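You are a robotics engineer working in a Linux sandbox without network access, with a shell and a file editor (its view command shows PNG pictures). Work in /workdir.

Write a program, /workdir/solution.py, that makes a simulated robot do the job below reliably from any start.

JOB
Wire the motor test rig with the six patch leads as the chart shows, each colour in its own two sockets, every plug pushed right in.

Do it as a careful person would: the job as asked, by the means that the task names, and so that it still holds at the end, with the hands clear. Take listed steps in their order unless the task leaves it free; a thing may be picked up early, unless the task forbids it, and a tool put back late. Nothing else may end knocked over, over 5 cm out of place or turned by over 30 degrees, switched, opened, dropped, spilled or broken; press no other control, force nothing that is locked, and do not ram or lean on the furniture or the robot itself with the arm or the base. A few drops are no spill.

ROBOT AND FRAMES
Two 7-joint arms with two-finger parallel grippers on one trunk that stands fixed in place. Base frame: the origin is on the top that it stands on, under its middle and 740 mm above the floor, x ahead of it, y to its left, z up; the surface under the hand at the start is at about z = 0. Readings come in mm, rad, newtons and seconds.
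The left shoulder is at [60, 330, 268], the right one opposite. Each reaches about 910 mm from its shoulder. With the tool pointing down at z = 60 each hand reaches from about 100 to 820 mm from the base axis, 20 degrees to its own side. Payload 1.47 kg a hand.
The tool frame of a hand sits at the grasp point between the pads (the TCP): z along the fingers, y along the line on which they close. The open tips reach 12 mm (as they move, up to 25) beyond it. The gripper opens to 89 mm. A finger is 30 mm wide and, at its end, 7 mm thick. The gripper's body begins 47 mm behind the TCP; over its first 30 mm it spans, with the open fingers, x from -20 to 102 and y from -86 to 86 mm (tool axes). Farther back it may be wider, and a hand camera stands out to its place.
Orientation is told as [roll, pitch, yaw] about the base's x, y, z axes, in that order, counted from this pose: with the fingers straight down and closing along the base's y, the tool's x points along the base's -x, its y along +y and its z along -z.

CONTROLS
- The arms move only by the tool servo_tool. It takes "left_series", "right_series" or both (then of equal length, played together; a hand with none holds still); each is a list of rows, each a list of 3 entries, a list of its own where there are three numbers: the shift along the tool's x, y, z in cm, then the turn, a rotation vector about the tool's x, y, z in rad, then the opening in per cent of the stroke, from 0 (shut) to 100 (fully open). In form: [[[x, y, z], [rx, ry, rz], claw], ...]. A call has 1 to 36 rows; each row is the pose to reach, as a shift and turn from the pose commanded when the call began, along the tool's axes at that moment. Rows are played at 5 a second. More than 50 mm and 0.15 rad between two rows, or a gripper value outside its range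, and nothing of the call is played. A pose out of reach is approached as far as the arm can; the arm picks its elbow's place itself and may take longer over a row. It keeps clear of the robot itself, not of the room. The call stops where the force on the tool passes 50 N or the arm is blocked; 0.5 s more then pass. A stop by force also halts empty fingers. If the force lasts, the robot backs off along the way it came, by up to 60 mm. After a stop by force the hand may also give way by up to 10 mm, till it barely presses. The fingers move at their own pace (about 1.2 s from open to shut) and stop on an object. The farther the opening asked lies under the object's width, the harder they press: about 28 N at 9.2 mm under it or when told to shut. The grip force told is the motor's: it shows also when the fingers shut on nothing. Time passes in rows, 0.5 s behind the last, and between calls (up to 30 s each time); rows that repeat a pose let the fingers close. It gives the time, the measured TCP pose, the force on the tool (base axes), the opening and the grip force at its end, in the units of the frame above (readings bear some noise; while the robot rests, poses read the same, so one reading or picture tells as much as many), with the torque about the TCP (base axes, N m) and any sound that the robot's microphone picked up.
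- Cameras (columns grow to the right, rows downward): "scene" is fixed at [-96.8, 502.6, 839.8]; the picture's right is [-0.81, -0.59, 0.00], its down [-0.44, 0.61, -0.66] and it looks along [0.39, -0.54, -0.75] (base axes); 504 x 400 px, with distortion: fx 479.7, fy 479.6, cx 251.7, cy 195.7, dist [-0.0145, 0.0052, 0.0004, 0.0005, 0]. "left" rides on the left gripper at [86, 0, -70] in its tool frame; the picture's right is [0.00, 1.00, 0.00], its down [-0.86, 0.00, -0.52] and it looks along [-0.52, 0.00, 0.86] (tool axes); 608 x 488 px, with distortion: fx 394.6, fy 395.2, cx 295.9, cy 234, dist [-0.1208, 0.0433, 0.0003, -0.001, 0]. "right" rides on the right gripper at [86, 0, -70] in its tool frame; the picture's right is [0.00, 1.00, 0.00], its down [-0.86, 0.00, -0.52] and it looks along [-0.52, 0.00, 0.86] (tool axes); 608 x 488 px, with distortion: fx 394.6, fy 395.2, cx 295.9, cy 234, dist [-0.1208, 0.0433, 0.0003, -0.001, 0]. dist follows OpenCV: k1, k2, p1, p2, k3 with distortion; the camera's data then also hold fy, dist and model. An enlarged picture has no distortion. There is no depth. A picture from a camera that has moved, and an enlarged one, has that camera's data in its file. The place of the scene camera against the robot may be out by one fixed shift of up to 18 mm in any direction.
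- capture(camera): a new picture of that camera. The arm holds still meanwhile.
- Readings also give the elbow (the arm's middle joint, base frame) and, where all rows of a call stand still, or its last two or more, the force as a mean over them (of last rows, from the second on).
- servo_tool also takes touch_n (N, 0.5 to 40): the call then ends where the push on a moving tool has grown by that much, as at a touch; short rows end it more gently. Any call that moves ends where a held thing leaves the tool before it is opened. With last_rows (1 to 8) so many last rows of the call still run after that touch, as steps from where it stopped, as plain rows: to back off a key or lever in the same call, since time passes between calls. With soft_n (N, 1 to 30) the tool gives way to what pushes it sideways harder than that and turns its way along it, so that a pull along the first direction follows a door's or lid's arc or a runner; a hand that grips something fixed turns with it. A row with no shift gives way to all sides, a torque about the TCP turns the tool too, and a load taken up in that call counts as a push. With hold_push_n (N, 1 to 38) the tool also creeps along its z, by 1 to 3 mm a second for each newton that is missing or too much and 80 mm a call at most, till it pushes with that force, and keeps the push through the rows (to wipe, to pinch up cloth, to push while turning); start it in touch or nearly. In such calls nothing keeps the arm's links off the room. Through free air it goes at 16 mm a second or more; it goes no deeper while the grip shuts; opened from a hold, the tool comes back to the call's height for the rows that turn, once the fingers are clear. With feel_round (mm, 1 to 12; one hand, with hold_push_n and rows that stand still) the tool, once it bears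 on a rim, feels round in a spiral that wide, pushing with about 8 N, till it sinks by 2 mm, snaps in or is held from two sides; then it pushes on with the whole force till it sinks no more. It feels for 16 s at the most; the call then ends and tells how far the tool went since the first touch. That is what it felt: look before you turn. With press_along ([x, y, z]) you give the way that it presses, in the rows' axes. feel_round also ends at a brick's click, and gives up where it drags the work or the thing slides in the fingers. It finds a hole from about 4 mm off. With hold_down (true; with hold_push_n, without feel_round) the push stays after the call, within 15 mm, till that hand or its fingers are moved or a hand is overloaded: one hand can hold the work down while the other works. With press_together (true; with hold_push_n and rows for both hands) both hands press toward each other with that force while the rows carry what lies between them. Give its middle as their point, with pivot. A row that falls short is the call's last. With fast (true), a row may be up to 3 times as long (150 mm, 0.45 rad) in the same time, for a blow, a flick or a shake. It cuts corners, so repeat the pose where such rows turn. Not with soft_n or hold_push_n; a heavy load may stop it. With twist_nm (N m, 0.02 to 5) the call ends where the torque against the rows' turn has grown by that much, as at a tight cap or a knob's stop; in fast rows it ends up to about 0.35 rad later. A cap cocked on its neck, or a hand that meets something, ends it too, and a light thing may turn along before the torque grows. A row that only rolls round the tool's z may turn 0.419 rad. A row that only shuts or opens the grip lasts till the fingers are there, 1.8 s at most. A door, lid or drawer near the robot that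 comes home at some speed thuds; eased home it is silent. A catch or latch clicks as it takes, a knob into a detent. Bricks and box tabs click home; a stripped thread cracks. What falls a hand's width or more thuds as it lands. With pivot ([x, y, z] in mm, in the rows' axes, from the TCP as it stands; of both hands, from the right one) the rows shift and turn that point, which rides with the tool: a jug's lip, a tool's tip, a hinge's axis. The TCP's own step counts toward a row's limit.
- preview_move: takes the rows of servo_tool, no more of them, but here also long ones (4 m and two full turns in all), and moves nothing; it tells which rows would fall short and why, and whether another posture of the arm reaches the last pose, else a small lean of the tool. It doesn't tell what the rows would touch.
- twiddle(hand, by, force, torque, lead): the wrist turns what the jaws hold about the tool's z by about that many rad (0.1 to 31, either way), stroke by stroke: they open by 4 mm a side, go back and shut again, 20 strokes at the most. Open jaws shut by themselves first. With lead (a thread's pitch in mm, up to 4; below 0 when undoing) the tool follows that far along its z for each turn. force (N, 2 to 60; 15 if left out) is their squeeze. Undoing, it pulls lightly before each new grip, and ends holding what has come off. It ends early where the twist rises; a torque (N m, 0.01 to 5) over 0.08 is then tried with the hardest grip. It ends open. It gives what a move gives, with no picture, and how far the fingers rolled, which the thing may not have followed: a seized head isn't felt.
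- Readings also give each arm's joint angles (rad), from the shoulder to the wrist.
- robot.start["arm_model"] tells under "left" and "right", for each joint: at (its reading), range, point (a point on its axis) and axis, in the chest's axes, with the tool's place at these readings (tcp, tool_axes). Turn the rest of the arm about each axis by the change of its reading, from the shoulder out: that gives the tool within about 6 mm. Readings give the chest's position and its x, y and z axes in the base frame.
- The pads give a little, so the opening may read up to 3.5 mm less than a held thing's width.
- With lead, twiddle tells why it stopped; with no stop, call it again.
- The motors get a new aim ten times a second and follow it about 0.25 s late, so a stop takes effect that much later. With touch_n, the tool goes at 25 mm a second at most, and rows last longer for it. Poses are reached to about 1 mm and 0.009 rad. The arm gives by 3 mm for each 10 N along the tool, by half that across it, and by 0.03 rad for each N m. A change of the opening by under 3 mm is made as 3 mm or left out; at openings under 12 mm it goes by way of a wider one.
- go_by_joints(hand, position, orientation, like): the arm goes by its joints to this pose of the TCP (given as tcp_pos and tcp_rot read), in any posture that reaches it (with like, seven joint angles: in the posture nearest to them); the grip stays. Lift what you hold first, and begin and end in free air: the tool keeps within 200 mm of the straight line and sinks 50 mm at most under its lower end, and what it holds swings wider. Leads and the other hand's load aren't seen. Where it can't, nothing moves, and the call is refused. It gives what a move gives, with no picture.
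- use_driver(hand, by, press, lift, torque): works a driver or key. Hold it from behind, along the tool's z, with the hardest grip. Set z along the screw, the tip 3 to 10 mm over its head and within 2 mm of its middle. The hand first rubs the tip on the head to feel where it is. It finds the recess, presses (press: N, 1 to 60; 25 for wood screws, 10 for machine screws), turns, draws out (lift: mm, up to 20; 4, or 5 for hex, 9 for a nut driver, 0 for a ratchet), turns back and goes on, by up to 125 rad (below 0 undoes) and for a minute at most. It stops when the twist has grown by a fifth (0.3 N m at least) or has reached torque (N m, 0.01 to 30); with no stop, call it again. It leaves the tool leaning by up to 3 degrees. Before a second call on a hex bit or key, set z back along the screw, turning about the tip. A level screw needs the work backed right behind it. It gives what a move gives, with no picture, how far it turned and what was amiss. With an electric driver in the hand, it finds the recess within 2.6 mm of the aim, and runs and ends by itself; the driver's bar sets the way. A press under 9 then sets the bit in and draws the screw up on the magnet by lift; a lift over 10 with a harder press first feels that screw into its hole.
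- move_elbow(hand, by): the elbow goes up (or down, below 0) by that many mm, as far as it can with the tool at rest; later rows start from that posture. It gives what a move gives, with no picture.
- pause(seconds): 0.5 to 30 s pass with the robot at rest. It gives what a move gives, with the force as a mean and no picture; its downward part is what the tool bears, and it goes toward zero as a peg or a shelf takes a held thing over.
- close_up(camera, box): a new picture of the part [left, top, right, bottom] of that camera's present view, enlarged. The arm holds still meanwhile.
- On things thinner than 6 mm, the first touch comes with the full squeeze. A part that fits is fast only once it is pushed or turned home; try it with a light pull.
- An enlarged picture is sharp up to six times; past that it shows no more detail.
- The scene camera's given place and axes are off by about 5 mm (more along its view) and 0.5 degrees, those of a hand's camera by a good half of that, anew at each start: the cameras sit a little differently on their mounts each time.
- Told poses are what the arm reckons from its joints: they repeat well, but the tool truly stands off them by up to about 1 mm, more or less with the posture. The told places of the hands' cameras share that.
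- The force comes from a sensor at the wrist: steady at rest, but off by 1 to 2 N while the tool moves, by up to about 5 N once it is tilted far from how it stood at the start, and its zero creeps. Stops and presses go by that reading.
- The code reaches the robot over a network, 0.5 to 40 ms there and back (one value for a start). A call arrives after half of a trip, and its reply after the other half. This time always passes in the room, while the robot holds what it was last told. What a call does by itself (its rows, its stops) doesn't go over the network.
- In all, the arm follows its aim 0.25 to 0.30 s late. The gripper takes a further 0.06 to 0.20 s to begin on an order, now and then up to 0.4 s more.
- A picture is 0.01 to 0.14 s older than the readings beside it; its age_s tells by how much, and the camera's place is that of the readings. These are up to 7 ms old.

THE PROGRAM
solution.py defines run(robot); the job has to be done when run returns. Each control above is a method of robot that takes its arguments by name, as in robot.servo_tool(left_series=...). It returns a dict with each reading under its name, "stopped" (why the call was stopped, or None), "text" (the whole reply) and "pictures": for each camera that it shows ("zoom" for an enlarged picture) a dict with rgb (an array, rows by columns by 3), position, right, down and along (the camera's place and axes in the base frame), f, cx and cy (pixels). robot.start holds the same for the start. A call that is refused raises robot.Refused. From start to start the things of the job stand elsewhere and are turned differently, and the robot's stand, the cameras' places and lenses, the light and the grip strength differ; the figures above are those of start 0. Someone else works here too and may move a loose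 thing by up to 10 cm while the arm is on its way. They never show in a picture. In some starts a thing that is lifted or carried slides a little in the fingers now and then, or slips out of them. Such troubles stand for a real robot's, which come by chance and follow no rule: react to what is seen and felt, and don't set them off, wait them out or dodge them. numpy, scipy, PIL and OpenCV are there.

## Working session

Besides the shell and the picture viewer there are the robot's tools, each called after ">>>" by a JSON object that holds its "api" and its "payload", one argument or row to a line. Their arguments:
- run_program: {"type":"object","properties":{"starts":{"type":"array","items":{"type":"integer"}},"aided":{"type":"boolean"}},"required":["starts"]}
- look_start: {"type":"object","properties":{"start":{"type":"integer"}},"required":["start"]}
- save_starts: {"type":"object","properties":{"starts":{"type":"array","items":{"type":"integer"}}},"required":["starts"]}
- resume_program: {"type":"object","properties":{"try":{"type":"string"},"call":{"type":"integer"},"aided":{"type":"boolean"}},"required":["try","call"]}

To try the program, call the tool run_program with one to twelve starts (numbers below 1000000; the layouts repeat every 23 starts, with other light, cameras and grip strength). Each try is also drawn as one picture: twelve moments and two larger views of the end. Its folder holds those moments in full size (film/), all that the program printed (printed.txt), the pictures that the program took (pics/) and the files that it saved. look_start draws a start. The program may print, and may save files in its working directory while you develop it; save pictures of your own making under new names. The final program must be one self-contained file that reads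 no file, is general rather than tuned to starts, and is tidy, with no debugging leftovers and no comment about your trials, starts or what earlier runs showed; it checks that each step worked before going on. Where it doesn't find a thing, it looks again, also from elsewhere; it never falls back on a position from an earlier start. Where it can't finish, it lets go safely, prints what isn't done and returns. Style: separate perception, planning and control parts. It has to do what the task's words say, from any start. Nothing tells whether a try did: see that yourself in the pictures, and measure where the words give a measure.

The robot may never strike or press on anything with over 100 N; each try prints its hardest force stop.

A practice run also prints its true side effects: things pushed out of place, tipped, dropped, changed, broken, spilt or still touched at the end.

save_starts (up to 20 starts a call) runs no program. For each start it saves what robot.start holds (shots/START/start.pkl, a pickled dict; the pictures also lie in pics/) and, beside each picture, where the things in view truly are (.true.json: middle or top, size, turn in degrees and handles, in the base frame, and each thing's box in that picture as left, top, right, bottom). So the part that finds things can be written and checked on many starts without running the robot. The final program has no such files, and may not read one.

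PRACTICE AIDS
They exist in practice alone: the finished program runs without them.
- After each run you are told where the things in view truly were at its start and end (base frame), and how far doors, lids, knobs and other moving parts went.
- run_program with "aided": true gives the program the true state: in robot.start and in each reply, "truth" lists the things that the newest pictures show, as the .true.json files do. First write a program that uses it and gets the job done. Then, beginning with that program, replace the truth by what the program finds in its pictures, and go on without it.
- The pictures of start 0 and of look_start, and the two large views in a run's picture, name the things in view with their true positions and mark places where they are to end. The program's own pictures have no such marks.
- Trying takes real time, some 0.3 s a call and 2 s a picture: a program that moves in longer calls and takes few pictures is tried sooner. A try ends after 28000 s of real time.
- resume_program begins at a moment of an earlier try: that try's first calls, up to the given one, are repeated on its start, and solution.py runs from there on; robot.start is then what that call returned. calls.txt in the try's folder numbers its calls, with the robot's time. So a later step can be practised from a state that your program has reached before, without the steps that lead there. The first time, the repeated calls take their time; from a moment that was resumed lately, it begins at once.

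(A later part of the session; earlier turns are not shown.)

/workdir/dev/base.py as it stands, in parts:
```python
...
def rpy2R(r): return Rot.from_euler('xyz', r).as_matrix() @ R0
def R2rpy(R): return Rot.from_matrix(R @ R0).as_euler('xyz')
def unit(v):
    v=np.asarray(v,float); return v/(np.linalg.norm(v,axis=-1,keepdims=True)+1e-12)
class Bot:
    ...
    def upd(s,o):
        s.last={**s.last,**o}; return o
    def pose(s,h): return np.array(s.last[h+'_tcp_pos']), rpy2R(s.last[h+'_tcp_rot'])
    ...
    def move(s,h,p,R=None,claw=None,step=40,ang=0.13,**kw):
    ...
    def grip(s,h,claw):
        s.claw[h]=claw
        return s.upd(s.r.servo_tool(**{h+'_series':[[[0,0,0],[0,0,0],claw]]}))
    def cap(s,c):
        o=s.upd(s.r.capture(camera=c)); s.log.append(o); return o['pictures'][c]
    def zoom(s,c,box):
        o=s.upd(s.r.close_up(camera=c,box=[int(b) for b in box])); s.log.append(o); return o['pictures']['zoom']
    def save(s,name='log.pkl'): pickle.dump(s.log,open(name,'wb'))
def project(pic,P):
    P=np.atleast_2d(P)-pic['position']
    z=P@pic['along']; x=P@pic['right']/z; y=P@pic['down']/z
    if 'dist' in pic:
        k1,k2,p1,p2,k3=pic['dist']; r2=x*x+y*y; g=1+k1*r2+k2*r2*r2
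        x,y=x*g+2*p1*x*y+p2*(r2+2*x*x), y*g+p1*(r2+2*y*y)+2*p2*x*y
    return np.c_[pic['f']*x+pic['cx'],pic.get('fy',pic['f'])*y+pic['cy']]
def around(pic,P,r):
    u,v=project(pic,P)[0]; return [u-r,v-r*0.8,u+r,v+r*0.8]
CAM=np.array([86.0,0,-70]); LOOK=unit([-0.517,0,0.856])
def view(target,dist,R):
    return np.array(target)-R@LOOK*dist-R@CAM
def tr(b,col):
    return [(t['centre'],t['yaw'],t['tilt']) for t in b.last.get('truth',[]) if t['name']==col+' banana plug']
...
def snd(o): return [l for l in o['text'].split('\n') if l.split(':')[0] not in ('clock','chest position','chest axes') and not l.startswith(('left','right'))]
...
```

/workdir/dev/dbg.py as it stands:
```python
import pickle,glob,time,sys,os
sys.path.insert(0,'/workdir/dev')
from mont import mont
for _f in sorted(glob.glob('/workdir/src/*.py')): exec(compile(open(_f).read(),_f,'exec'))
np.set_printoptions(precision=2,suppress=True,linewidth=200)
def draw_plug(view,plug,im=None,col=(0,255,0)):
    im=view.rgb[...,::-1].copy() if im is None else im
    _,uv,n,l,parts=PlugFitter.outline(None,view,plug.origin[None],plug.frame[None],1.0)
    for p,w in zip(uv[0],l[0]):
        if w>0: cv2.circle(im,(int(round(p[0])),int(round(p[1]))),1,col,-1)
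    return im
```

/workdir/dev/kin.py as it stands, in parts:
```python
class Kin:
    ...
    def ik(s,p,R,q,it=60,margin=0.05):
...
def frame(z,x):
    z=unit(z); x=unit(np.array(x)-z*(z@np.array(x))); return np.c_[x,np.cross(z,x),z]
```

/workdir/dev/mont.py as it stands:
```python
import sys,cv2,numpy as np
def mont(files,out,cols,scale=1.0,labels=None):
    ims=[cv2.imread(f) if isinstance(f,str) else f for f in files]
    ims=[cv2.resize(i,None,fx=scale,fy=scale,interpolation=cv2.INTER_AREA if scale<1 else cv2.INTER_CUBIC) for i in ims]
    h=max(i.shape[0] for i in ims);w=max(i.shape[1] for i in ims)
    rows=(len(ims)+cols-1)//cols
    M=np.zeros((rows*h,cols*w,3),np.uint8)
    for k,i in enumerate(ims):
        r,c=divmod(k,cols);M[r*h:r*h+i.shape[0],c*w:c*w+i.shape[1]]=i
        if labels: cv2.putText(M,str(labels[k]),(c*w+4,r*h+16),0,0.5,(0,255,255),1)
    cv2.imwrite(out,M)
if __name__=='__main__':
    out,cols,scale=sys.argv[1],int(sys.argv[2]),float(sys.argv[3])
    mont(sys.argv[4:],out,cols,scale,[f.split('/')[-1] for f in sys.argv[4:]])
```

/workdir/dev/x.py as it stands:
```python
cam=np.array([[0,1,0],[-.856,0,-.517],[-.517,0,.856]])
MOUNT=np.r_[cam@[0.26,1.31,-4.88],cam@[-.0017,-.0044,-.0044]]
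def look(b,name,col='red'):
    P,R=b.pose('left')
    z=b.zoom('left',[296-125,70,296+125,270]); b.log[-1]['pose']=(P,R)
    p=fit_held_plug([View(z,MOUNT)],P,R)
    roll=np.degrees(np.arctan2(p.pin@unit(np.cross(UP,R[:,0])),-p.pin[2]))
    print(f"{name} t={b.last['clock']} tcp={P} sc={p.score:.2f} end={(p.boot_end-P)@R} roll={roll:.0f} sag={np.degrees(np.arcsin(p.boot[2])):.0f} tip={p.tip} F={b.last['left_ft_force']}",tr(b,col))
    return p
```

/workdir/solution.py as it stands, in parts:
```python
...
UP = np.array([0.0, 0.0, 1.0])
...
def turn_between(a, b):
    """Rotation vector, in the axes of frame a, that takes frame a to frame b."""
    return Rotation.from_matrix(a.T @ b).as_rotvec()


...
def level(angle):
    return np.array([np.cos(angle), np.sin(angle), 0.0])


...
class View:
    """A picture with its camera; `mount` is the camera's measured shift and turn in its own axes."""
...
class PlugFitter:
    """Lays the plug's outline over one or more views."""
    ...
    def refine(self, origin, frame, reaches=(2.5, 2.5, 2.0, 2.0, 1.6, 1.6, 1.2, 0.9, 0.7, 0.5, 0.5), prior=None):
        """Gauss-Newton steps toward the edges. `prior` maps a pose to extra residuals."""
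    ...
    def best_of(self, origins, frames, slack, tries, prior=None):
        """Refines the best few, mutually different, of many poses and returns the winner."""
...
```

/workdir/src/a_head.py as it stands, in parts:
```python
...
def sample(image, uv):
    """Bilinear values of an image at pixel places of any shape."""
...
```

```bash
cd /workdir; cat > dev/e10.py <<'E'
def fit_lying(views,c,z):
    fitter=PlugFitter(views,c)
    O=[];F=[]
    for yaw in np.radians(np.arange(0,360,12)):
        for tilt in np.radians([76,90]):
            a=level(yaw)*np.sin(tilt)-UP*np.cos(tilt)
            for s in (1,-1):
                bt=s*level(yaw+np.pi/2); Fm=np.c_[bt,np.cross(a,bt),a]
                for dx in (-2,0,2):
                    for dy in (-2,0,2):
                        O.append(np.array(c)+[dx,dy,0]-4*bt-5*a); F.append(Fm)
    return fitter.best_of(np.array(O),np.array(F),1.5,8)
def zoom_at(b,h,P,r=70):
    Pp,R=b.pose(h); pic=dict(b.r.start['pictures'][h]) if 'pictures' in b.r.start else None
    l=R.T@(np.array(P)-Pp)-CAM; d=cam@l
    u,v=296+395*d[0]/d[2],234+395*d[1]/d[2]; r=395*r/d[2]/2
    z=b.zoom(h,[u-r,v-.8*r,u+r,v+.8*r]); b.log[-1]['pose']=(Pp,R)
    return View(z,MOUNT)
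def grasp_frame(a,theta):
    n=unit(-UP+a*a[2]); z=np.cos(theta)*a+np.sin(theta)*n; x=-np.sin(theta)*a+np.cos(theta)*n
    return np.c_[x,np.cross(z,x),z],n
def run(robot):
    b=Bot(robot); h='left'
    c=np.array([373,315,26.])
    vs=[]
    for yaw in (np.pi/2,np.pi):
        R=rpy2R([0,0,yaw]); b.move(h,view(c,200,R),R,claw=100); vs.append(zoom_at(b,h,c))
    p=fit_lying(vs,c,26); print('plug',p.origin,p.pin,p.boot,p.score)
    R,n=grasp_frame(p.pin,np.radians(60))
    print('rpy',R2rpy(R))
    if R2rpy(R)[2]<-0.5:
        Rm=rpy2R([0,0,np.pi*1.25]); b.move(h,b.pose(h)[0],Rm)
    C=p.origin-16.5*p.pin+5.3*n
    T=C-R@[15,0,24.8]
    b.move(h,T+[0,0,40],R,claw=26); zoom_at(b,h,c); 
    b.move(h,T+[0,0,5],R); o=b.move(h,T,R,touch_n=3); print(T,o['left_tcp_pos'],o['left_ft_force'],o['left_opening']); zoom_at(b,h,c)
    P,Rr=b.pose(h); rel=(Rr.T@(p.origin-P),Rr.T@p.frame)
    o=b.grip(h,0); print(o['left_opening'],o['left_ft_force'],o['left_torque'],tr(b,'red')); zoom_at(b,h,c)
    b.move(h,T+[0,0,60],R); 
    def inhand(name):
        P,Rr=b.pose(h); o_,f_=P+Rr@rel[0],Rr@rel[1]
        v=zoom_at(b,h,o_); q=PlugFitter([v],o_).refine(o_,f_)
        print(name,'shift',Rr.T@(q.origin-o_),'turn',np.degrees(turn_between(f_,q.frame)),q.score,q.origin,tr(b,'red'))
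    inhand('lifted')
    pickle.dump(rel,open('rel.pkl','wb')); print(rel)
    b.move(h,T+[0,0,200],R); inhand('high')
    box=around(robot.start['pictures']['scene'],T+[0,0,200],40); b.zoom('scene',box)
    b.save()
E
cat src/*.py dev/base.py dev/kin.py dev/x.py dev/e10.py > solution.py
```

```text
(no output)
```

>>> {"api": "run_program", "payload": {
  "starts": [0],
  "aided": true
}}

```text
start 0: the program ran to its end; ended at 16 s after 16 calls; force stops 0; side effects: none; picture: runs/013_start0/film.png
truly, at the start (base frame, mm): red patch lead middle [272.0, 312.0, 24.0]; red banana plug middle [373.0, 315.0, 26.0], turned -178.0 degrees; black patch lead middle [406.0, 225.0, 17.0]; black banana plug middle [314.0, 255.0, 26.0], turned -5.0 degrees; black banana plug middle [472.0, 203.0, 6.0], turned -103.0 degrees; white patch lead middle [330.0, 285.0, 24.0]; white banana plug middle [230.0, 289.0, 24.0], turned 0.0 degrees; white banana plug middle [430.0, 289.0, 24.0], turned 180.0 degrees; yellow patch lead middle [330.0, -323.0, 24.0]; yellow banana plug middle [230.0, -319.0, 24.0], turned 0.0 degrees; yellow banana plug middle [430.0, -319.0, 24.0], turned 180.0 degrees; blue patch lead middle [356.0, -329.0, 26.0]; blue banana plug middle [304.0, -309.0, 26.0], turned 50.0 degrees; blue banana plug middle [351.0, -294.0, 26.0], turned -32.0 degrees; green patch lead middle [391.0, -347.0, 29.0]; green banana plug middle [293.0, -369.0, 27.0], turned 13.0 degrees
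truly, at the end (base frame, mm): red patch lead middle [272.0, 303.0, 27.0]; red banana plug middle [371.0, 293.0, 28.0], turned 178.0 degrees; black patch lead middle [406.0, 225.0, 17.0]; black banana plug middle [314.0, 255.0, 26.0], turned -5.0 degrees; black banana plug middle [472.0, 203.0, 6.0], turned -103.0 degrees; white patch lead middle [330.0, 285.0, 24.0]; white banana plug middle [430.0, 289.0, 24.0], turned -180.0 degrees; yellow patch lead middle [330.0, -323.0, 24.0]; yellow banana plug middle [230.0, -319.0, 24.0], turned 0.0 degrees; yellow banana plug middle [430.0, -319.0, 24.0], turned 180.0 degrees; blue patch lead middle [356.0, -329.0, 26.0]; blue banana plug middle [304.0, -309.0, 26.0], turned 50.0 degrees; blue banana plug middle [351.0, -294.0, 26.0], turned -32.0 degrees; green patch lead middle [391.0, -347.0, 29.0]; green banana plug middle [293.0, -369.0, 27.0], turned 13.0 degrees; green banana plug middle [471.0, -338.0, 8.0], turned 133.0 degrees
plug [376.72 310.46  27.66] [-0.03  0.96 -0.26] [-1.   -0.03  0.  ] 0.77906619286265
rpy [-0.   -0.26  1.6 ]
[376.99 301.36  54.7 ] [377.5, 300.5, 54.8] [-0.5, 0.2, 0.4] 22.3
12.0 [-0.5, 0.1, 0.4] [-0.03, -0.07, -0.01] [([373.0, 315.0, 26.0], -178.0, 76)]
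stopped stopped in row 2 (left hand): the held thing left the tool; the commanded pose is now the measured one
lifted shift [ 10.43  -1.06 -11.3 ] turn [ 2.35 -4.79  1.48] 0.4632545834150808 [377.6  298.8   95.95] [([371.0, 293.0, 28.0], 178.0, 70)]
(array([-2.75,  0.47, 28.78]), array([[-0.  , -0.5 , -0.87],
       [ 1.  , -0.  , -0.  ],
       [-0.  , -0.87,  0.5 ]]))
high shift [ 10.38  -1.32 -11.08] turn [ 4.36 -4.22 -0.24] 0.4380370468771354 [377.18 298.94 235.96] [([371.0, 293.0, 28.0], 178.0, 70)]
```

```bash
cd /workdir; ls runs/013_start0/pics/*.png; python3 dev/mont.py view/a.png 3 0.8 runs/013_start0/pics/*zoom.png
```

```text
runs/013_start0/pics/000_left.png
runs/013_start0/pics/000_right.png
runs/013_start0/pics/000_scene.png
runs/013_start0/pics/002_zoom.png
runs/013_start0/pics/005_zoom.png
runs/013_start0/pics/007_zoom.png
runs/013_start0/pics/011_zoom.png
runs/013_start0/pics/013_zoom.png
runs/013_start0/pics/015_zoom.png
runs/013_start0/pics/017_zoom.png
runs/013_start0/pics/018_zoom.png
```

View /workdir/view/a.png

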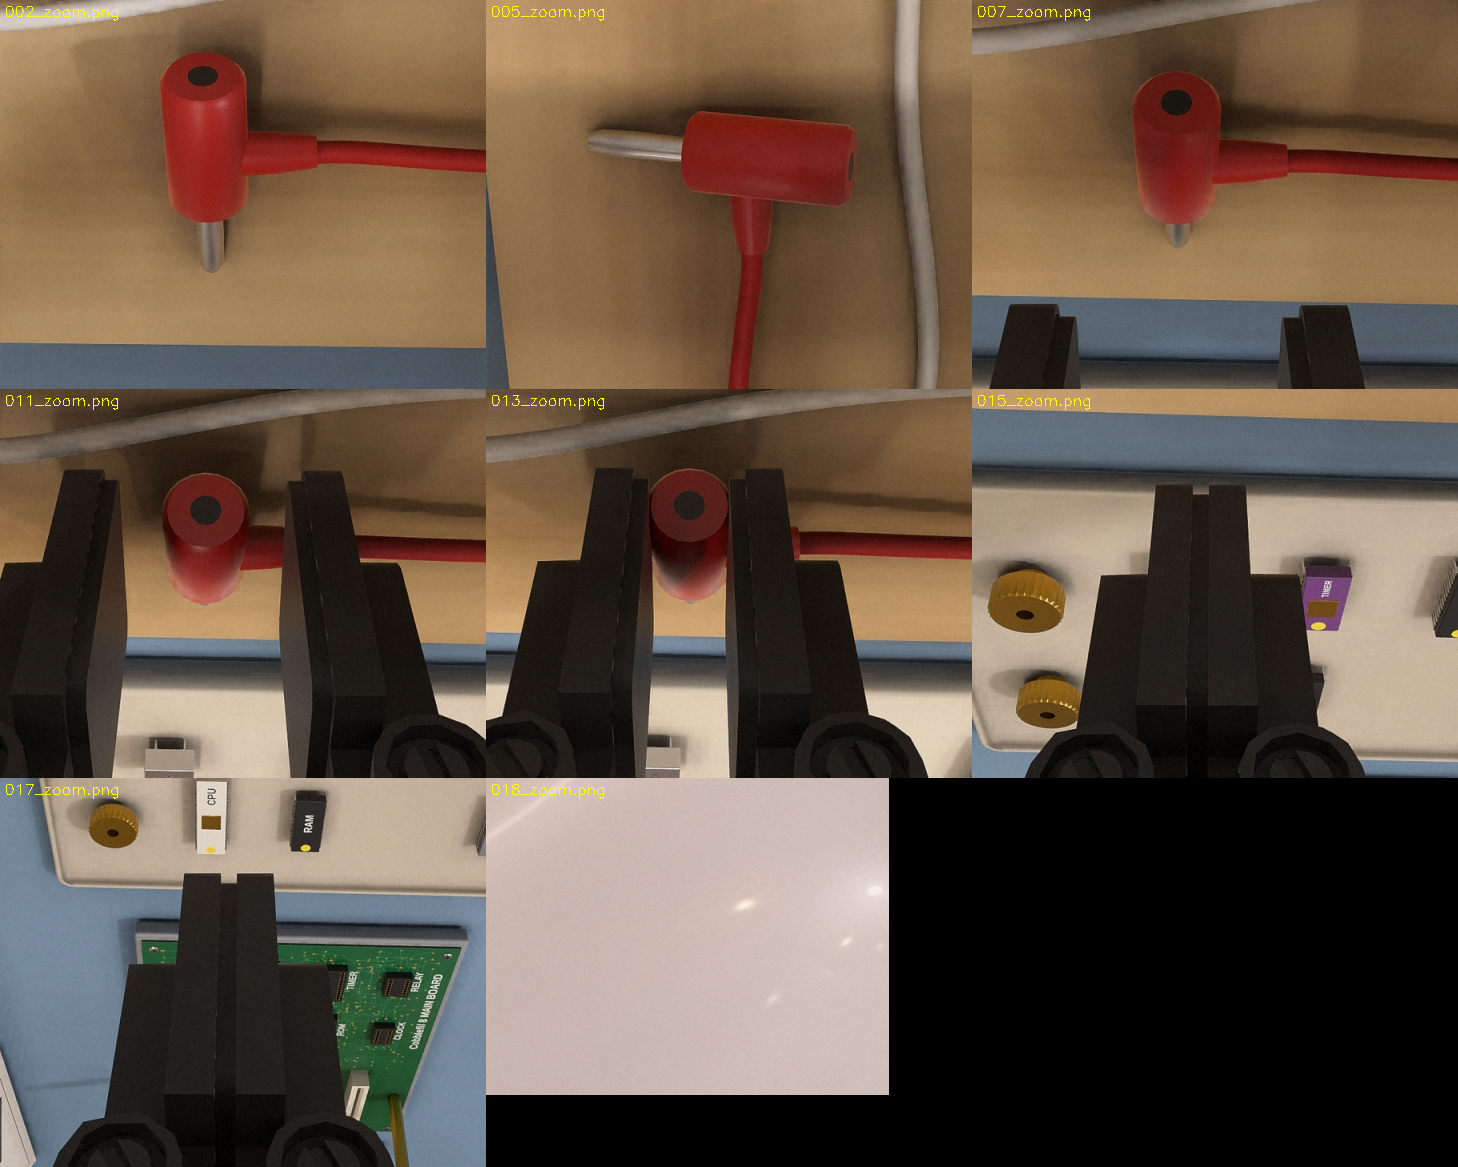

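```bash
cd /workdir; cat > dev/e11.py <<'E'
def run(robot):
    b=Bot(robot); h='left'
    b.cap(h)
    for box in ([20,220,220,380],[380,220,580,380]):
        b.zoom(h,box); b.log[-1]['pose']=b.pose(h)
    b.grip(h,60); b.cap(h)
    for box in ([100,220,300,380],[300,220,500,380]):
        b.zoom(h,box); b.log[-1]['pose']=b.pose(h); print(b.last['left_opening'])
    b.save()
E
cat src/*.py dev/base.py dev/kin.py dev/x.py dev/e11.py > solution.py
```

```text
(no output)
```

>>> {"api": "run_program", "payload": {
  "starts": [0],
  "aided": true
}}

```text
start 0: the program ran to its end; ended at 1 s after 7 calls; force stops 0; side effects: none; picture: runs/014_start0/film.png
truly, at the start (base frame, mm): red patch lead middle [272.0, 312.0, 24.0]; red banana plug middle [373.0, 315.0, 26.0], turned -178.0 degrees; black patch lead middle [406.0, 225.0, 17.0]; black banana plug middle [314.0, 255.0, 26.0], turned -5.0 degrees; black banana plug middle [472.0, 203.0, 6.0], turned -103.0 degrees; white patch lead middle [330.0, 285.0, 24.0]; white banana plug middle [230.0, 289.0, 24.0], turned 0.0 degrees; white banana plug middle [430.0, 289.0, 24.0], turned 180.0 degrees; yellow patch lead middle [330.0, -323.0, 24.0]; yellow banana plug middle [230.0, -319.0, 24.0], turned 0.0 degrees; yellow banana plug middle [430.0, -319.0, 24.0], turned 180.0 degrees; blue patch lead middle [356.0, -329.0, 26.0]; blue banana plug middle [304.0, -309.0, 26.0], turned 50.0 degrees; blue banana plug middle [351.0, -294.0, 26.0], turned -32.0 degrees; green patch lead middle [391.0, -347.0, 29.0]; green banana plug middle [293.0, -369.0, 27.0], turned 13.0 degrees
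truly, at the end (base frame, mm): red patch lead middle [272.0, 312.0, 24.0]; red banana plug middle [373.0, 315.0, 26.0], turned -178.0 degrees; black patch lead middle [406.0, 225.0, 17.0]; black banana plug middle [314.0, 255.0, 26.0], turned -5.0 degrees; black banana plug middle [472.0, 203.0, 6.0], turned -103.0 degrees; white patch lead middle [330.0, 285.0, 24.0]; white banana plug middle [230.0, 289.0, 24.0], turned 0.0 degrees; white banana plug middle [430.0, 289.0, 24.0], turned 180.0 degrees; yellow patch lead middle [330.0, -323.0, 24.0]; yellow banana plug middle [230.0, -319.0, 24.0], turned 0.0 degrees; yellow banana plug middle [430.0, -319.0, 24.0], turned 180.0 degrees; blue patch lead middle [356.0, -329.0, 26.0]; blue banana plug middle [304.0, -309.0, 26.0], turned 50.0 degrees; blue banana plug middle [351.0, -294.0, 26.0], turned -32.0 degrees; green patch lead middle [391.0, -347.0, 29.0]; green banana plug middle [293.0, -369.0, 27.0], turned 13.0 degrees
52.9
52.9
```

```bash
cd /workdir; python3 dev/mont.py view/a.png 3 0.8 runs/014_start0/pics/00[2-9]*.png
```

```text
(no output)
```

View /workdir/view/a.png

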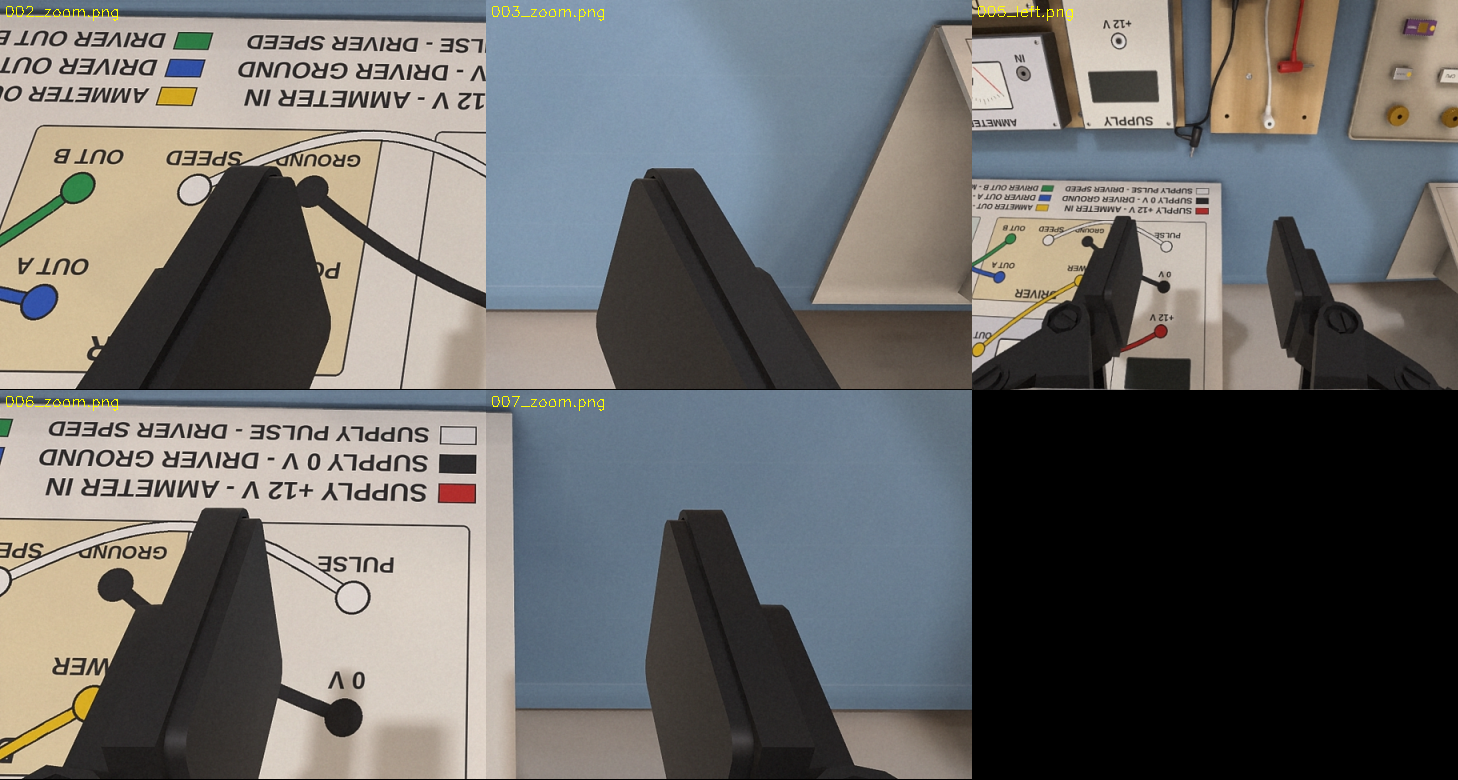

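```bash
cd /workdir; cat > dev/t.py <<'E'
exec(open('/workdir/dev/dbg.py').read()); exec(open('/workdir/dev/base.py').read()); exec(open('/workdir/dev/x.py').read())
L=pickle.load(open('runs/014_start0/log.pkl','rb'))
ims=[]
for o,y in zip([l for l in L if 'pose' in l],(-44.4,44.4,-26.45,26.45)):
    P,R=o['pose']; v=View(o['pictures']['zoom'],MOUNT)
    xs=np.arange(-25,25,0.1); zs=np.arange(-20,32,0.1)
    X,Z=np.meshgrid(xs,zs); pts=np.stack([X,0*X+y,Z],-1)@R.T+P
    im=sample(v.rgb,v.project(pts)); im=np.clip(im.astype(float)*2.5,0,255).astype(np.uint8)[...,::-1].copy()
    for x in (-15,0,15): cv2.line(im,(int((x+25)*10),0),(int((x+25)*10),520),(0,255,0),1)
    for z in (0,10,20,25): cv2.line(im,(0,int((z+20)*10)),(500,int((z+20)*10)),(0,255,0),1)
    ims.append(im)
cv2.imwrite('view/a.png',np.vstack([np.hstack(ims[:2]),np.hstack(ims[2:])]))
E
python3 dev/t.py
```

```text
(no output)
```

View /workdir/view/a.png

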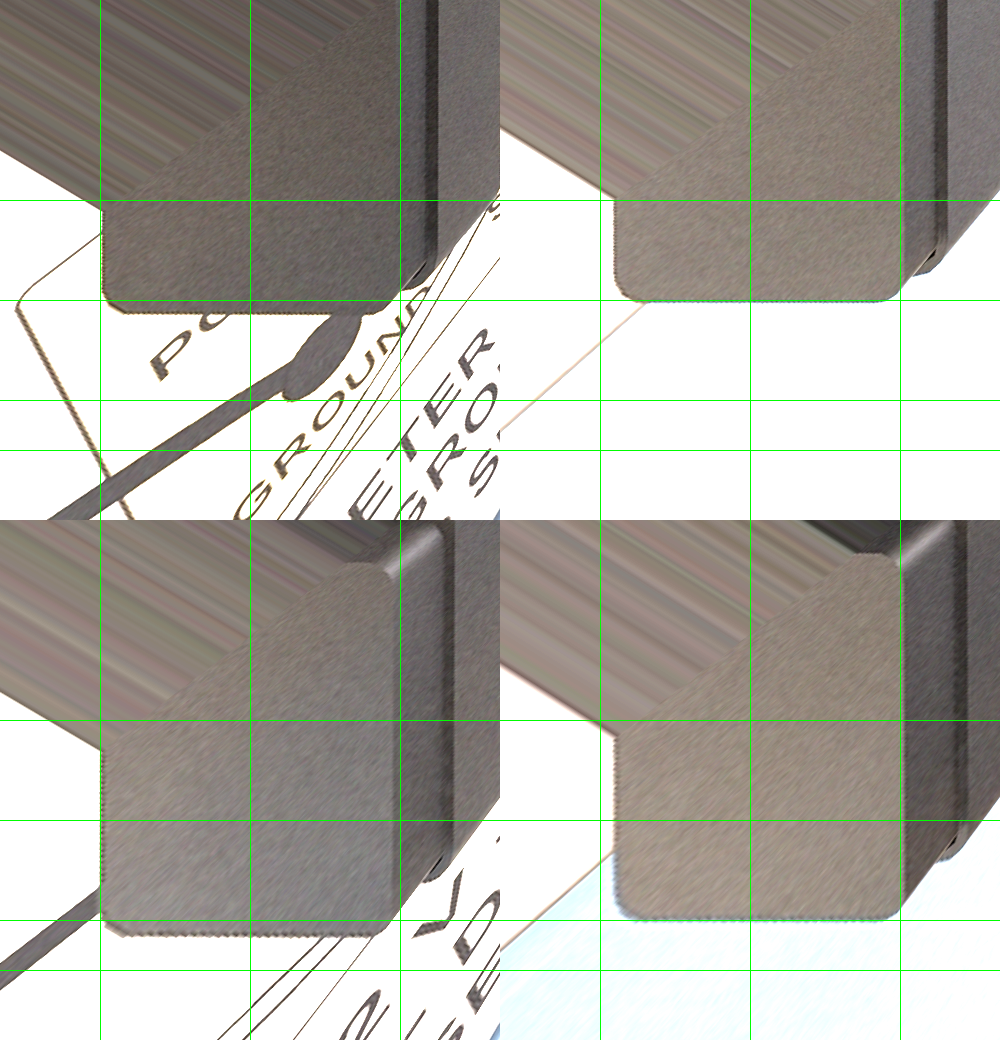

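```bash
cd /workdir
python3 - <<'E'
s=open('/workdir/dev/e10.py').read()
head=s[:s.index('def run(')]
open('/workdir/dev/y.py','w').write(head+'''
class Bot2(Bot):
    def __init__(s,robot):
        super().__init__(robot); s.cmd={h:s.pose(h) for h in s.claw}
    def move(s,h,p,R=None,claw=None,step=40,ang=0.13,hold=0,**kw):
        if claw is not None: s.claw[h]=claw
        if R is None: R=s.cmd[h][1]
        p0,Rr=s.cmd[h]
        d=Rr.T@(np.array(p,float)-p0); w=Rot.from_matrix(Rr.T@R).as_rotvec()
        n=int(max(1,np.ceil(np.linalg.norm(d)/step),np.ceil(np.linalg.norm(w)/ang)))
        rows=[[list(d*k/n/10),list(w*k/n),s.claw[h]] for k in range(1,n+1)]
        o=s.upd(s.r.servo_tool(**{h+'_series':rows+rows[-1:]*hold},**kw))
        s.cmd[h]=(np.array(p,float),R)
        if o['stopped'] or 'hold_push_n' in kw: print('  stopped',o['stopped']); s.cmd[h]=s.pose(h)
        return o
    def joints(s,h,p,R,like=None):
        o=s.upd(s.r.go_by_joints(hand=h,position=list(map(float,p)),orientation=list(R2rpy(R)),**({'like':list(like)} if like is not None else {})))
        s.cmd[h]=s.pose(h); return o
''')
open('/workdir/dev/e12.py','w').write('''
def run(robot):
    b=Bot2(robot); h='left'
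    c=np.array([314,255,26.])
    for Xc in (-14,-12,-10):
        vs=[]
        for yaw in (np.pi,np.pi/2):
            R=rpy2R([0,0,yaw]); b.move(h,view(c,200,R),R,claw=100); vs.append(zoom_at(b,h,c))
        p=fit_lying(vs,c,26); print('plug',p.origin,p.pin,p.boot,p.score)
        R,n=grasp_frame(p.pin,np.radians(55))
        print('rpy',R2rpy(R))
        if R2rpy(R)[2]<-0.5:
            Rm=rpy2R([0,0,np.pi*1.25]); b.move(h,b.cmd[h][0],Rm)
        C=p.origin+Xc*p.pin+6*n
        T=C-R@[15,0,24.8]
        b.move(h,T+[0,0,30],R,claw=24)
        b.move(h,T+[0,0,4],R); o=b.move(h,T-[0,0,3],R,touch_n=2,step=1); print(T,o['left_tcp_pos'],o['left_ft_force'],o['left_opening']); zoom_at(b,h,c)
        P,Rr=b.pose(h); rel=(Rr.T@(p.origin-P),Rr.T@p.frame)
        o=b.grip(h,0); print(o['left_opening'],o['left_finger_force'],o['left_ft_force'],o['left_torque'],tr(b,'black'))
        def inhand(name):
            P,Rr=b.pose(h); o_,f_=P+Rr@rel[0],Rr@rel[1]
            v=zoom_at(b,h,o_); q=PlugFitter([v],o_).refine(o_,f_)
            print(name,'open',b.last['left_opening'],'shift',Rr.T@(q.origin-o_),'turn',np.degrees(turn_between(f_,q.frame)),q.score,q.origin,tr(b,'black')[:1])
        inhand('gripped')
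        b.move(h,P+[0,0,40],R,step=15); inhand('lifted')
        b.move(h,P+[0,0,1],R,step=15); b.grip(h,24); b.move(h,P+[0,0,40],R)
        zoom_at(b,h,c); c=np.array(min(tr(b,'black'),key=lambda t:np.linalg.norm(np.array(t[0])-c))[0])
    b.save()
''')
E
cat src/*.py dev/base.py dev/kin.py dev/x.py dev/y.py dev/e12.py > solution.py
```

```text
(no output)
```

>>> {"api": "run_program", "payload": {
  "starts": [0],
  "aided": true
}}

```text
start 0: the program ran to its end; ended at 53 s after 48 calls; force stops 0; side effects: none; picture: runs/015_start0/film.png
truly, at the start (base frame, mm): red patch lead middle [272.0, 312.0, 24.0]; red banana plug middle [373.0, 315.0, 26.0], turned -178.0 degrees; black patch lead middle [406.0, 225.0, 17.0]; black banana plug middle [314.0, 255.0, 26.0], turned -5.0 degrees; black banana plug middle [472.0, 203.0, 6.0], turned -103.0 degrees; white patch lead middle [330.0, 285.0, 24.0]; white banana plug middle [230.0, 289.0, 24.0], turned 0.0 degrees; white banana plug middle [430.0, 289.0, 24.0], turned 180.0 degrees; yellow patch lead middle [330.0, -323.0, 24.0]; yellow banana plug middle [230.0, -319.0, 24.0], turned 0.0 degrees; yellow banana plug middle [430.0, -319.0, 24.0], turned 180.0 degrees; blue patch lead middle [356.0, -329.0, 26.0]; blue banana plug middle [304.0, -309.0, 26.0], turned 50.0 degrees; blue banana plug middle [351.0, -294.0, 26.0], turned -32.0 degrees; green patch lead middle [391.0, -347.0, 29.0]; green banana plug middle [293.0, -369.0, 27.0], turned 13.0 degrees
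truly, at the end (base frame, mm): red patch lead middle [272.0, 312.0, 24.0]; red banana plug middle [373.0, 315.0, 26.0], turned -178.0 degrees; black patch lead middle [403.0, 228.0, 18.0]; black banana plug middle [312.0, 260.0, 26.0], turned -7.0 degrees; black banana plug middle [470.0, 211.0, 6.0], turned -94.0 degrees; white patch lead middle [330.0, 285.0, 24.0]; white banana plug middle [430.0, 289.0, 24.0], turned 180.0 degrees; yellow patch lead middle [330.0, -323.0, 24.0]; yellow banana plug middle [230.0, -319.0, 24.0], turned 0.0 degrees; yellow banana plug middle [430.0, -319.0, 24.0], turned 180.0 degrees; blue patch lead middle [356.0, -329.0, 26.0]; blue banana plug middle [304.0, -309.0, 26.0], turned 50.0 degrees; blue banana plug middle [351.0, -294.0, 26.0], turned -32.0 degrees; green patch lead middle [391.0, -347.0, 29.0]; green banana plug middle [293.0, -369.0, 27.0], turned 13.0 degrees; green banana plug middle [471.0, -338.0, 8.0], turned 133.0 degrees
plug [309.64 249.75  26.06] [ 0.09  1.   -0.02] [ 0.99 -0.09  0.07] 0.6655013165331283
rpy [ 0.   -0.6   1.48]
  stopped stopped in row 7 (left hand): the force on the tool changed by as much as was asked; the commanded pose now lies on the row's line, as far along as the tool got
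[308.27 234.24  49.22] [308.1, 233.0, 49.2] [-1.0, 0.3, 1.3] 21.6
12.0 28.3 [-1.2, 0.5, 1.0] [-0.13, -0.14, -0.1] [([314.0, 255.0, 26.0], -6.0, 90), ([472.0, 203.0, 6.0], -103.0, 90)]
gripped open 12.0 shift [-1.39 -0.1   1.78] turn [2.77 0.19 5.14] 0.5339724808060228 [309.93 251.99  25.37] [([314.0, 255.0, 26.0], -6.0, 90)]
lifted open 12.0 shift [-9.3  -0.04  9.75] turn [11.06 -1.02  5.9 ] 0.5436227723508903 [310.8  263.73  63.06] [([314.0, 255.0, 66.0], -6.0, 90)]
plug [309.03 250.37  25.88] [0.09 1.   0.  ] [ 0.99 -0.09  0.05] 0.6472259986419322
rpy [ 0.   -0.62  1.48]
  stopped stopped in row 6 (left hand): the force on the tool changed by as much as was asked; the commanded pose now lies on the row's line, as far along as the tool got
[307.8  236.38  48.73] [308.2, 236.9, 49.4] [-1.1, 0.5, 1.1] 21.2
12.0 27.8 [-1.1, 0.5, 0.9] [-0.13, -0.13, -0.12] [([313.0, 256.0, 26.0], -3.0, 90), ([473.0, 211.0, 6.0], -95.0, 90)]
gripped open 12.0 shift [-8.33  0.07  8.58] turn [ 3.5  -1.61  7.24] 0.5035278319612635 [309.97 262.08  23.63] [([313.0, 256.0, 26.0], -3.0, 90)]
lifted open 12.0 shift [-7.16 -0.14  6.55] turn [5.77 0.25 9.41] 0.5248742324280138 [309.98 259.71  64.58] [([313.0, 256.0, 66.0], -3.0, 90)]
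plug [308.43 252.37  25.68] [ 0.06  1.   -0.03] [ 1.   -0.06  0.06] 0.6572797732538356
rpy [ 0.   -0.58  1.51]
  stopped stopped in row 6 (left hand): the force on the tool changed by as much as was asked; the commanded pose now lies on the row's line, as far along as the tool got
[307.71 241.25  49.  ] [308.0, 241.1, 49.4] [-1.0, 0.4, 1.3] 21.6
12.0 27.6 [-1.4, 0.5, 0.8] [-0.1, -0.16, -0.11] [([312.0, 260.0, 25.0], -2.0, 90), ([470.0, 211.0, 6.0], -96.0, 90)]
gripped open 12.0 shift [-5.42  0.03  4.22] turn [ 3.59 -1.07  7.98] 0.5682430445527696 [308.26 259.81  25.11] [([312.0, 260.0, 25.0], -2.0, 90)]
lifted open 12.0 shift [-5.36  0.23  5.61] turn [11.44 -1.43  6.46] 0.45729476149085657 [308.09 260.51  63.42] [([312.0, 260.0, 65.0], -2.0, 89)]
```

```bash
cd /workdir; ls runs/015_start0/pics/*zoom.png | head -20; python3 dev/mont.py view/a.png 4 0.6 $(ls runs/015_start0/pics/*zoom.png | sed -n '1,5p;9,11p;15,18p')
```

```text
runs/015_start0/pics/003_zoom.png
runs/015_start0/pics/005_zoom.png
runs/015_start0/pics/010_zoom.png
runs/015_start0/pics/012_zoom.png
runs/015_start0/pics/015_zoom.png
runs/015_start0/pics/019_zoom.png
runs/015_start0/pics/022_zoom.png
runs/015_start0/pics/024_zoom.png
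runs/015_start0/pics/029_zoom.png
runs/015_start0/pics/031_zoom.png
runs/015_start0/pics/034_zoom.png
runs/015_start0/pics/038_zoom.png
runs/015_start0/pics/041_zoom.png
runs/015_start0/pics/043_zoom.png
runs/015_start0/pics/048_zoom.png
runs/015_start0/pics/050_zoom.png
runs/015_start0/pics/053_zoom.png
runs/015_start0/pics/057_zoom.png
```

View /workdir/view/a.png

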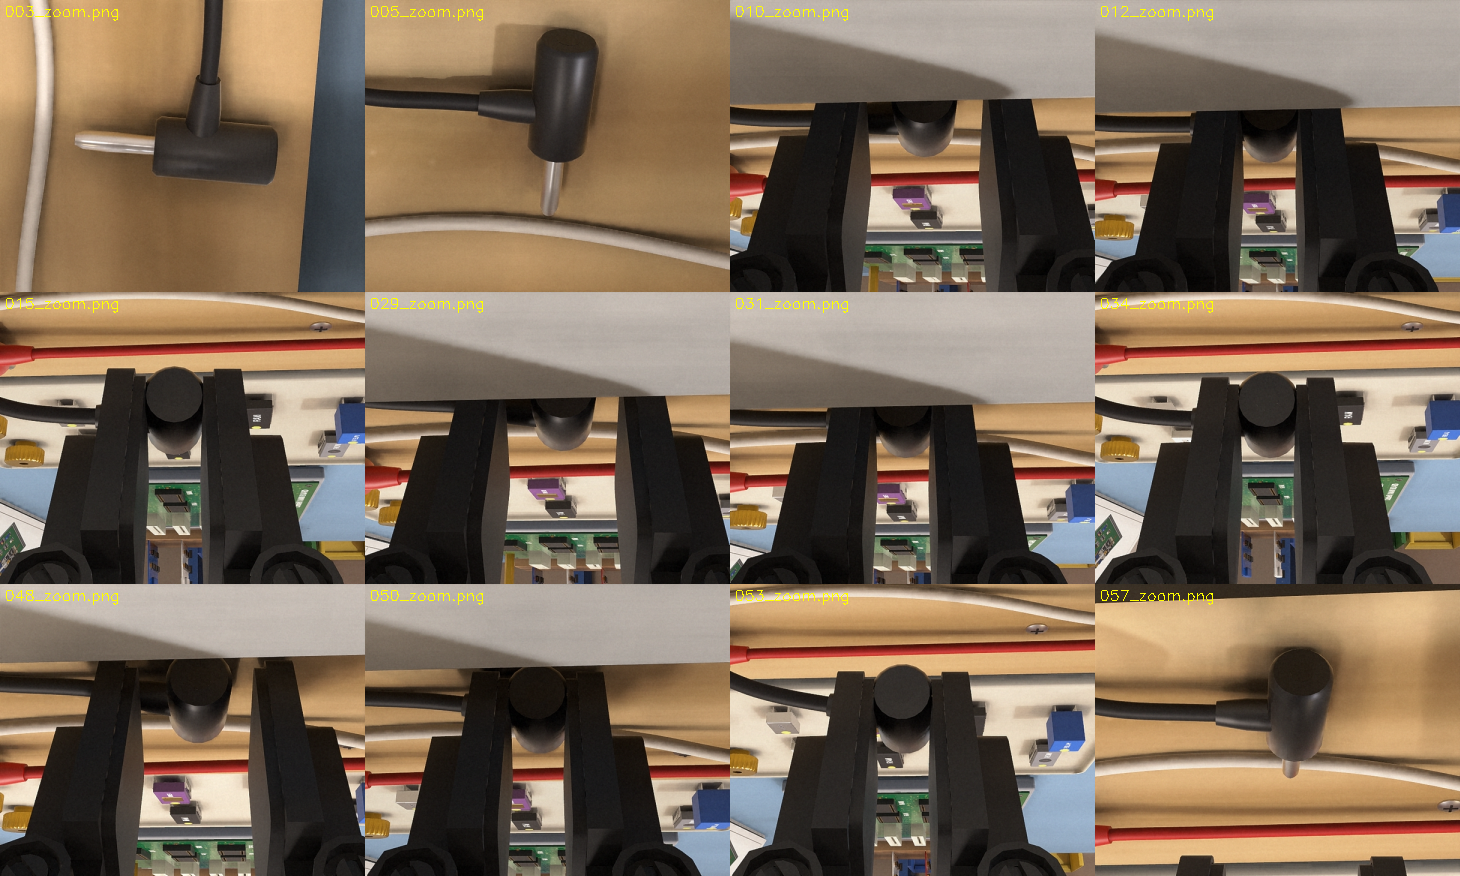

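```bash
cd /workdir
python3 dev/mont.py view/a.png 3 1.0 shots/{0,3,7,14,18,21}/pics/000_scene.png; python3 - <<'E'
import json,pickle
names={}
for s in range(23):
    st=pickle.load(open(f'/workdir/shots/{s}/start.pkl','rb'))
    d={}
    for c in ('scene','left','right'):
        for t in json.load(open(f'/workdir/shots/{s}/pics/000_{c}.true.json'))['things']:
            if 'lead' not in t['name'] and 'plug' not in t['name']: d[t['name']]=(t.get('centre'),t.get('size'),t.get('yaw'))
    print(s,st['left_tcp_pos'],st['right_tcp_pos'],d if s in (0,14,7) else [k for k in d])
E
```

```text
0 [406.1, 222.6, 285.7] [440.8, -140.8, 287.2] {}
1 [344.6, 185.7, 365.2] [361.2, -150.4, 373.1] []
2 [393.2, 244.0, 340.1] [452.1, -99.6, 271.0] []
3 [378.5, 98.3, 335.7] [361.4, -151.2, 321.3] []
4 [393.7, 243.0, 330.0] [380.3, -93.9, 319.5] []
5 [434.3, 241.8, 284.8] [363.2, -145.5, 353.8] []
6 [389.9, 39.7, 278.2] [375.2, -270.3, 307.8] []
7 [417.5, 199.7, 316.8] [382.9, -82.5, 322.5] {}
8 [346.9, 181.4, 357.4] [427.4, -177.5, 272.9] []
9 [427.9, 176.1, 274.6] [413.8, -205.5, 315.4] []
10 [526.9, 87.9, 353.1] [420.7, -392.9, 308.6] ['wiring chart']
11 [380.0, 93.2, 297.1] [405.4, -222.9, 328.6] []
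12 [462.4, -14.2, 280.0] [66.4, -623.7, 369.4] []
13 [452.4, 280.9, 282.5] [370.3, -128.1, 313.0] []
14 [462.4, -24.5, 301.1] [68.6, -730.5, 301.1] {}
15 [386.9, -60.0, 304.6] [66.2, -623.8, 341.8] []
16 [388.9, -43.9, 292.7] [66.0, -623.6, 309.3] []
17 [455.6, 80.8, 272.3] [402.8, -279.0, 349.2] []
18 [385.8, -65.5, 304.7] [66.1, -623.8, 303.4] []
19 [423.1, 188.2, 303.8] [379.7, -94.8, 366.3] []
20 [390.0, -32.7, 317.1] [328.5, -325.5, 371.5] []
21 [317.6, 41.3, 375.4] [394.6, -242.1, 324.7] []
22 [463.3, 4.5, 275.3] [73.3, -623.2, 296.4] []
```

View /workdir/view/a.png

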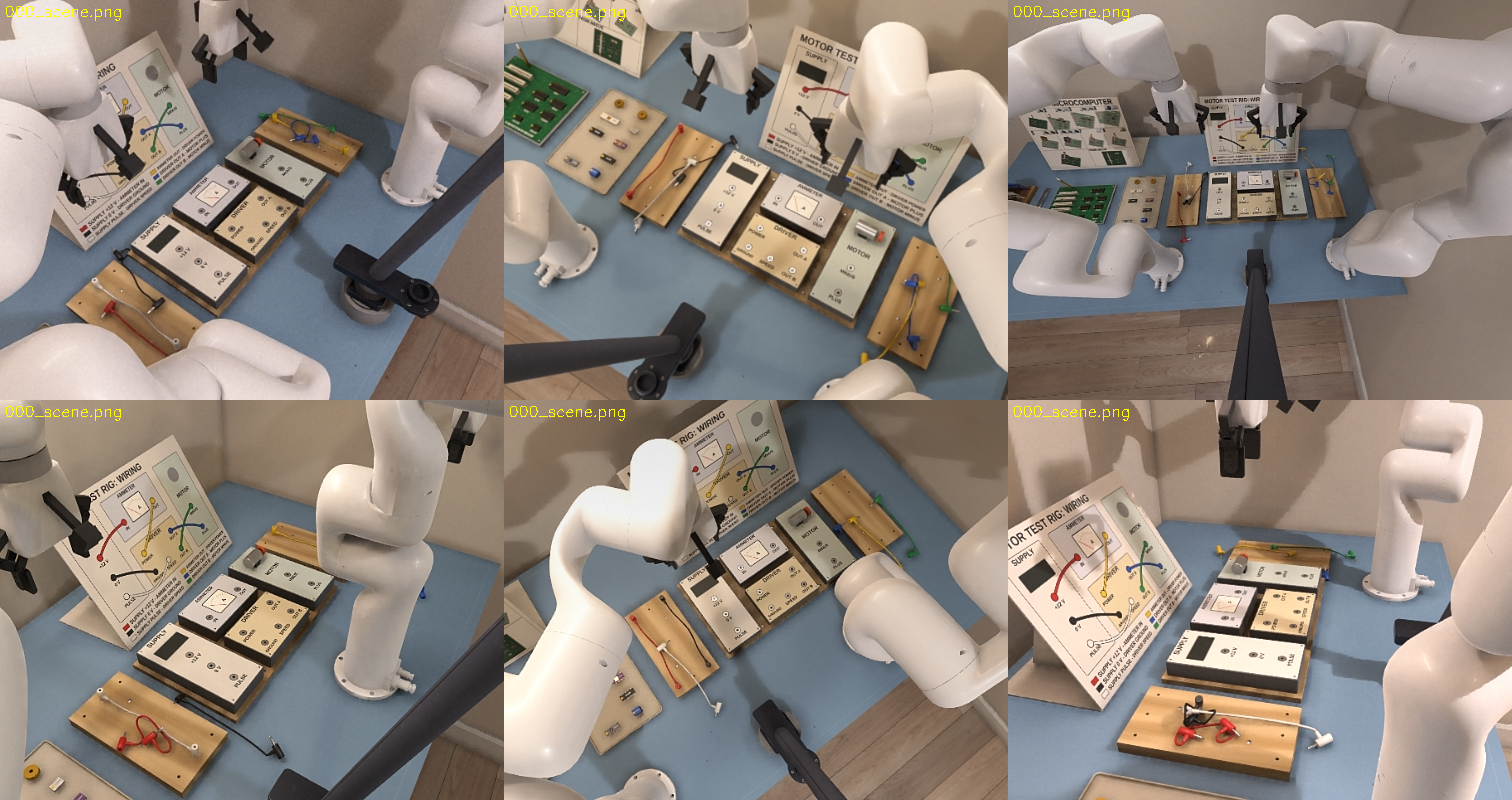

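```bash
cd /workdir; cat > dev/e13.py <<'E'
def path_ok(K,q,poses):
    for p,R in poses:
        q=K.ik(p,R,q)
        if q is None: return None
    return q
def run(robot):
    b=Bot2(robot); h='left'
    c=np.array([314,255,26.]); vs=[]
    for yaw in (np.pi,np.pi/2):
        R=rpy2R([0,0,yaw]); b.move(h,view(c,200,R),R,claw=100); vs.append(zoom_at(b,h,c))
    p=fit_lying(vs,c,26); print('plug',p.origin,p.pin,p.boot,p.score)
    R,n=grasp_frame(p.pin,np.radians(55))
    C=p.origin-12*p.pin+6*n; T=C-R@[15,0,24.8]
    b.move(h,T+[0,0,30],R,claw=24)
    b.move(h,T+[0,0,4],R); o=b.move(h,T-[0,0,3],R,touch_n=2,step=1); print(T,o['left_tcp_pos'])
    P,Rr=b.pose(h); rel=(Rr.T@(p.origin-P)*[1,0,1],Rr.T@p.frame); print(rel)
    o=b.grip(h,0); print(o['left_opening'])
    b.move(h,P+[0,0,220],R,step=30); print(b.last['left_joint angles'],tr(b,'black')); b.cap('scene')
    pin_t=np.array([-np.sin(np.radians(55)),0,np.cos(np.radians(55))]); tip_t=rel[0]+25*pin_t
    S=np.array([248,37,42.])
    def ins(hd):
        z=np.sin(np.radians(55))*level(hd)-np.cos(np.radians(55))*UP
        return frame(z,UP)
    Ri=ins(np.radians(-125))
    o=b.move(h,np.array([330,130,260])-Ri@tip_t,Ri); print(o['left_tcp_pos'],o['left_joint angles'],snd(o)); b.cap('scene'); print(tr(b,'black'))
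    o=b.move(h,np.array([330,130,200])-Ri@tip_t,Ri)
    o=b.move(h,S+[0,0,30]-Ri@tip_t,Ri,step=20); print(o['left_tcp_pos'],o['left_joint angles'],snd(o)); b.cap('scene'); print(tr(b,'black'))
    o=b.move(h,S+[0,0,4]-Ri@tip_t,Ri,step=20); zoom_at(b,h,S+[0,0,25]); print(tr(b,'black'))
    for d in range(0,24,2):
        o=b.move(h,S-[0,0,d]-Ri@tip_t,Ri,hold=1); print(d,o['left_tcp_pos'],o['left_ft_force'],snd(o),tr(b,'black')[:1])
        if o['left_ft_force'][2]>25: break
    zoom_at(b,h,S+[0,0,25]); print(tr(b,'black'))
    b.grip(h,26); b.move(h,b.pose(h)[0]+[0,0,30]-Ri[:,2]*20,Ri); b.cap('left'); b.cap('scene'); print(tr(b,'black'))
    b.save()
E
cat src/*.py dev/base.py dev/kin.py dev/x.py dev/y.py dev/e13.py > solution.py
```

```text
(no output)
```

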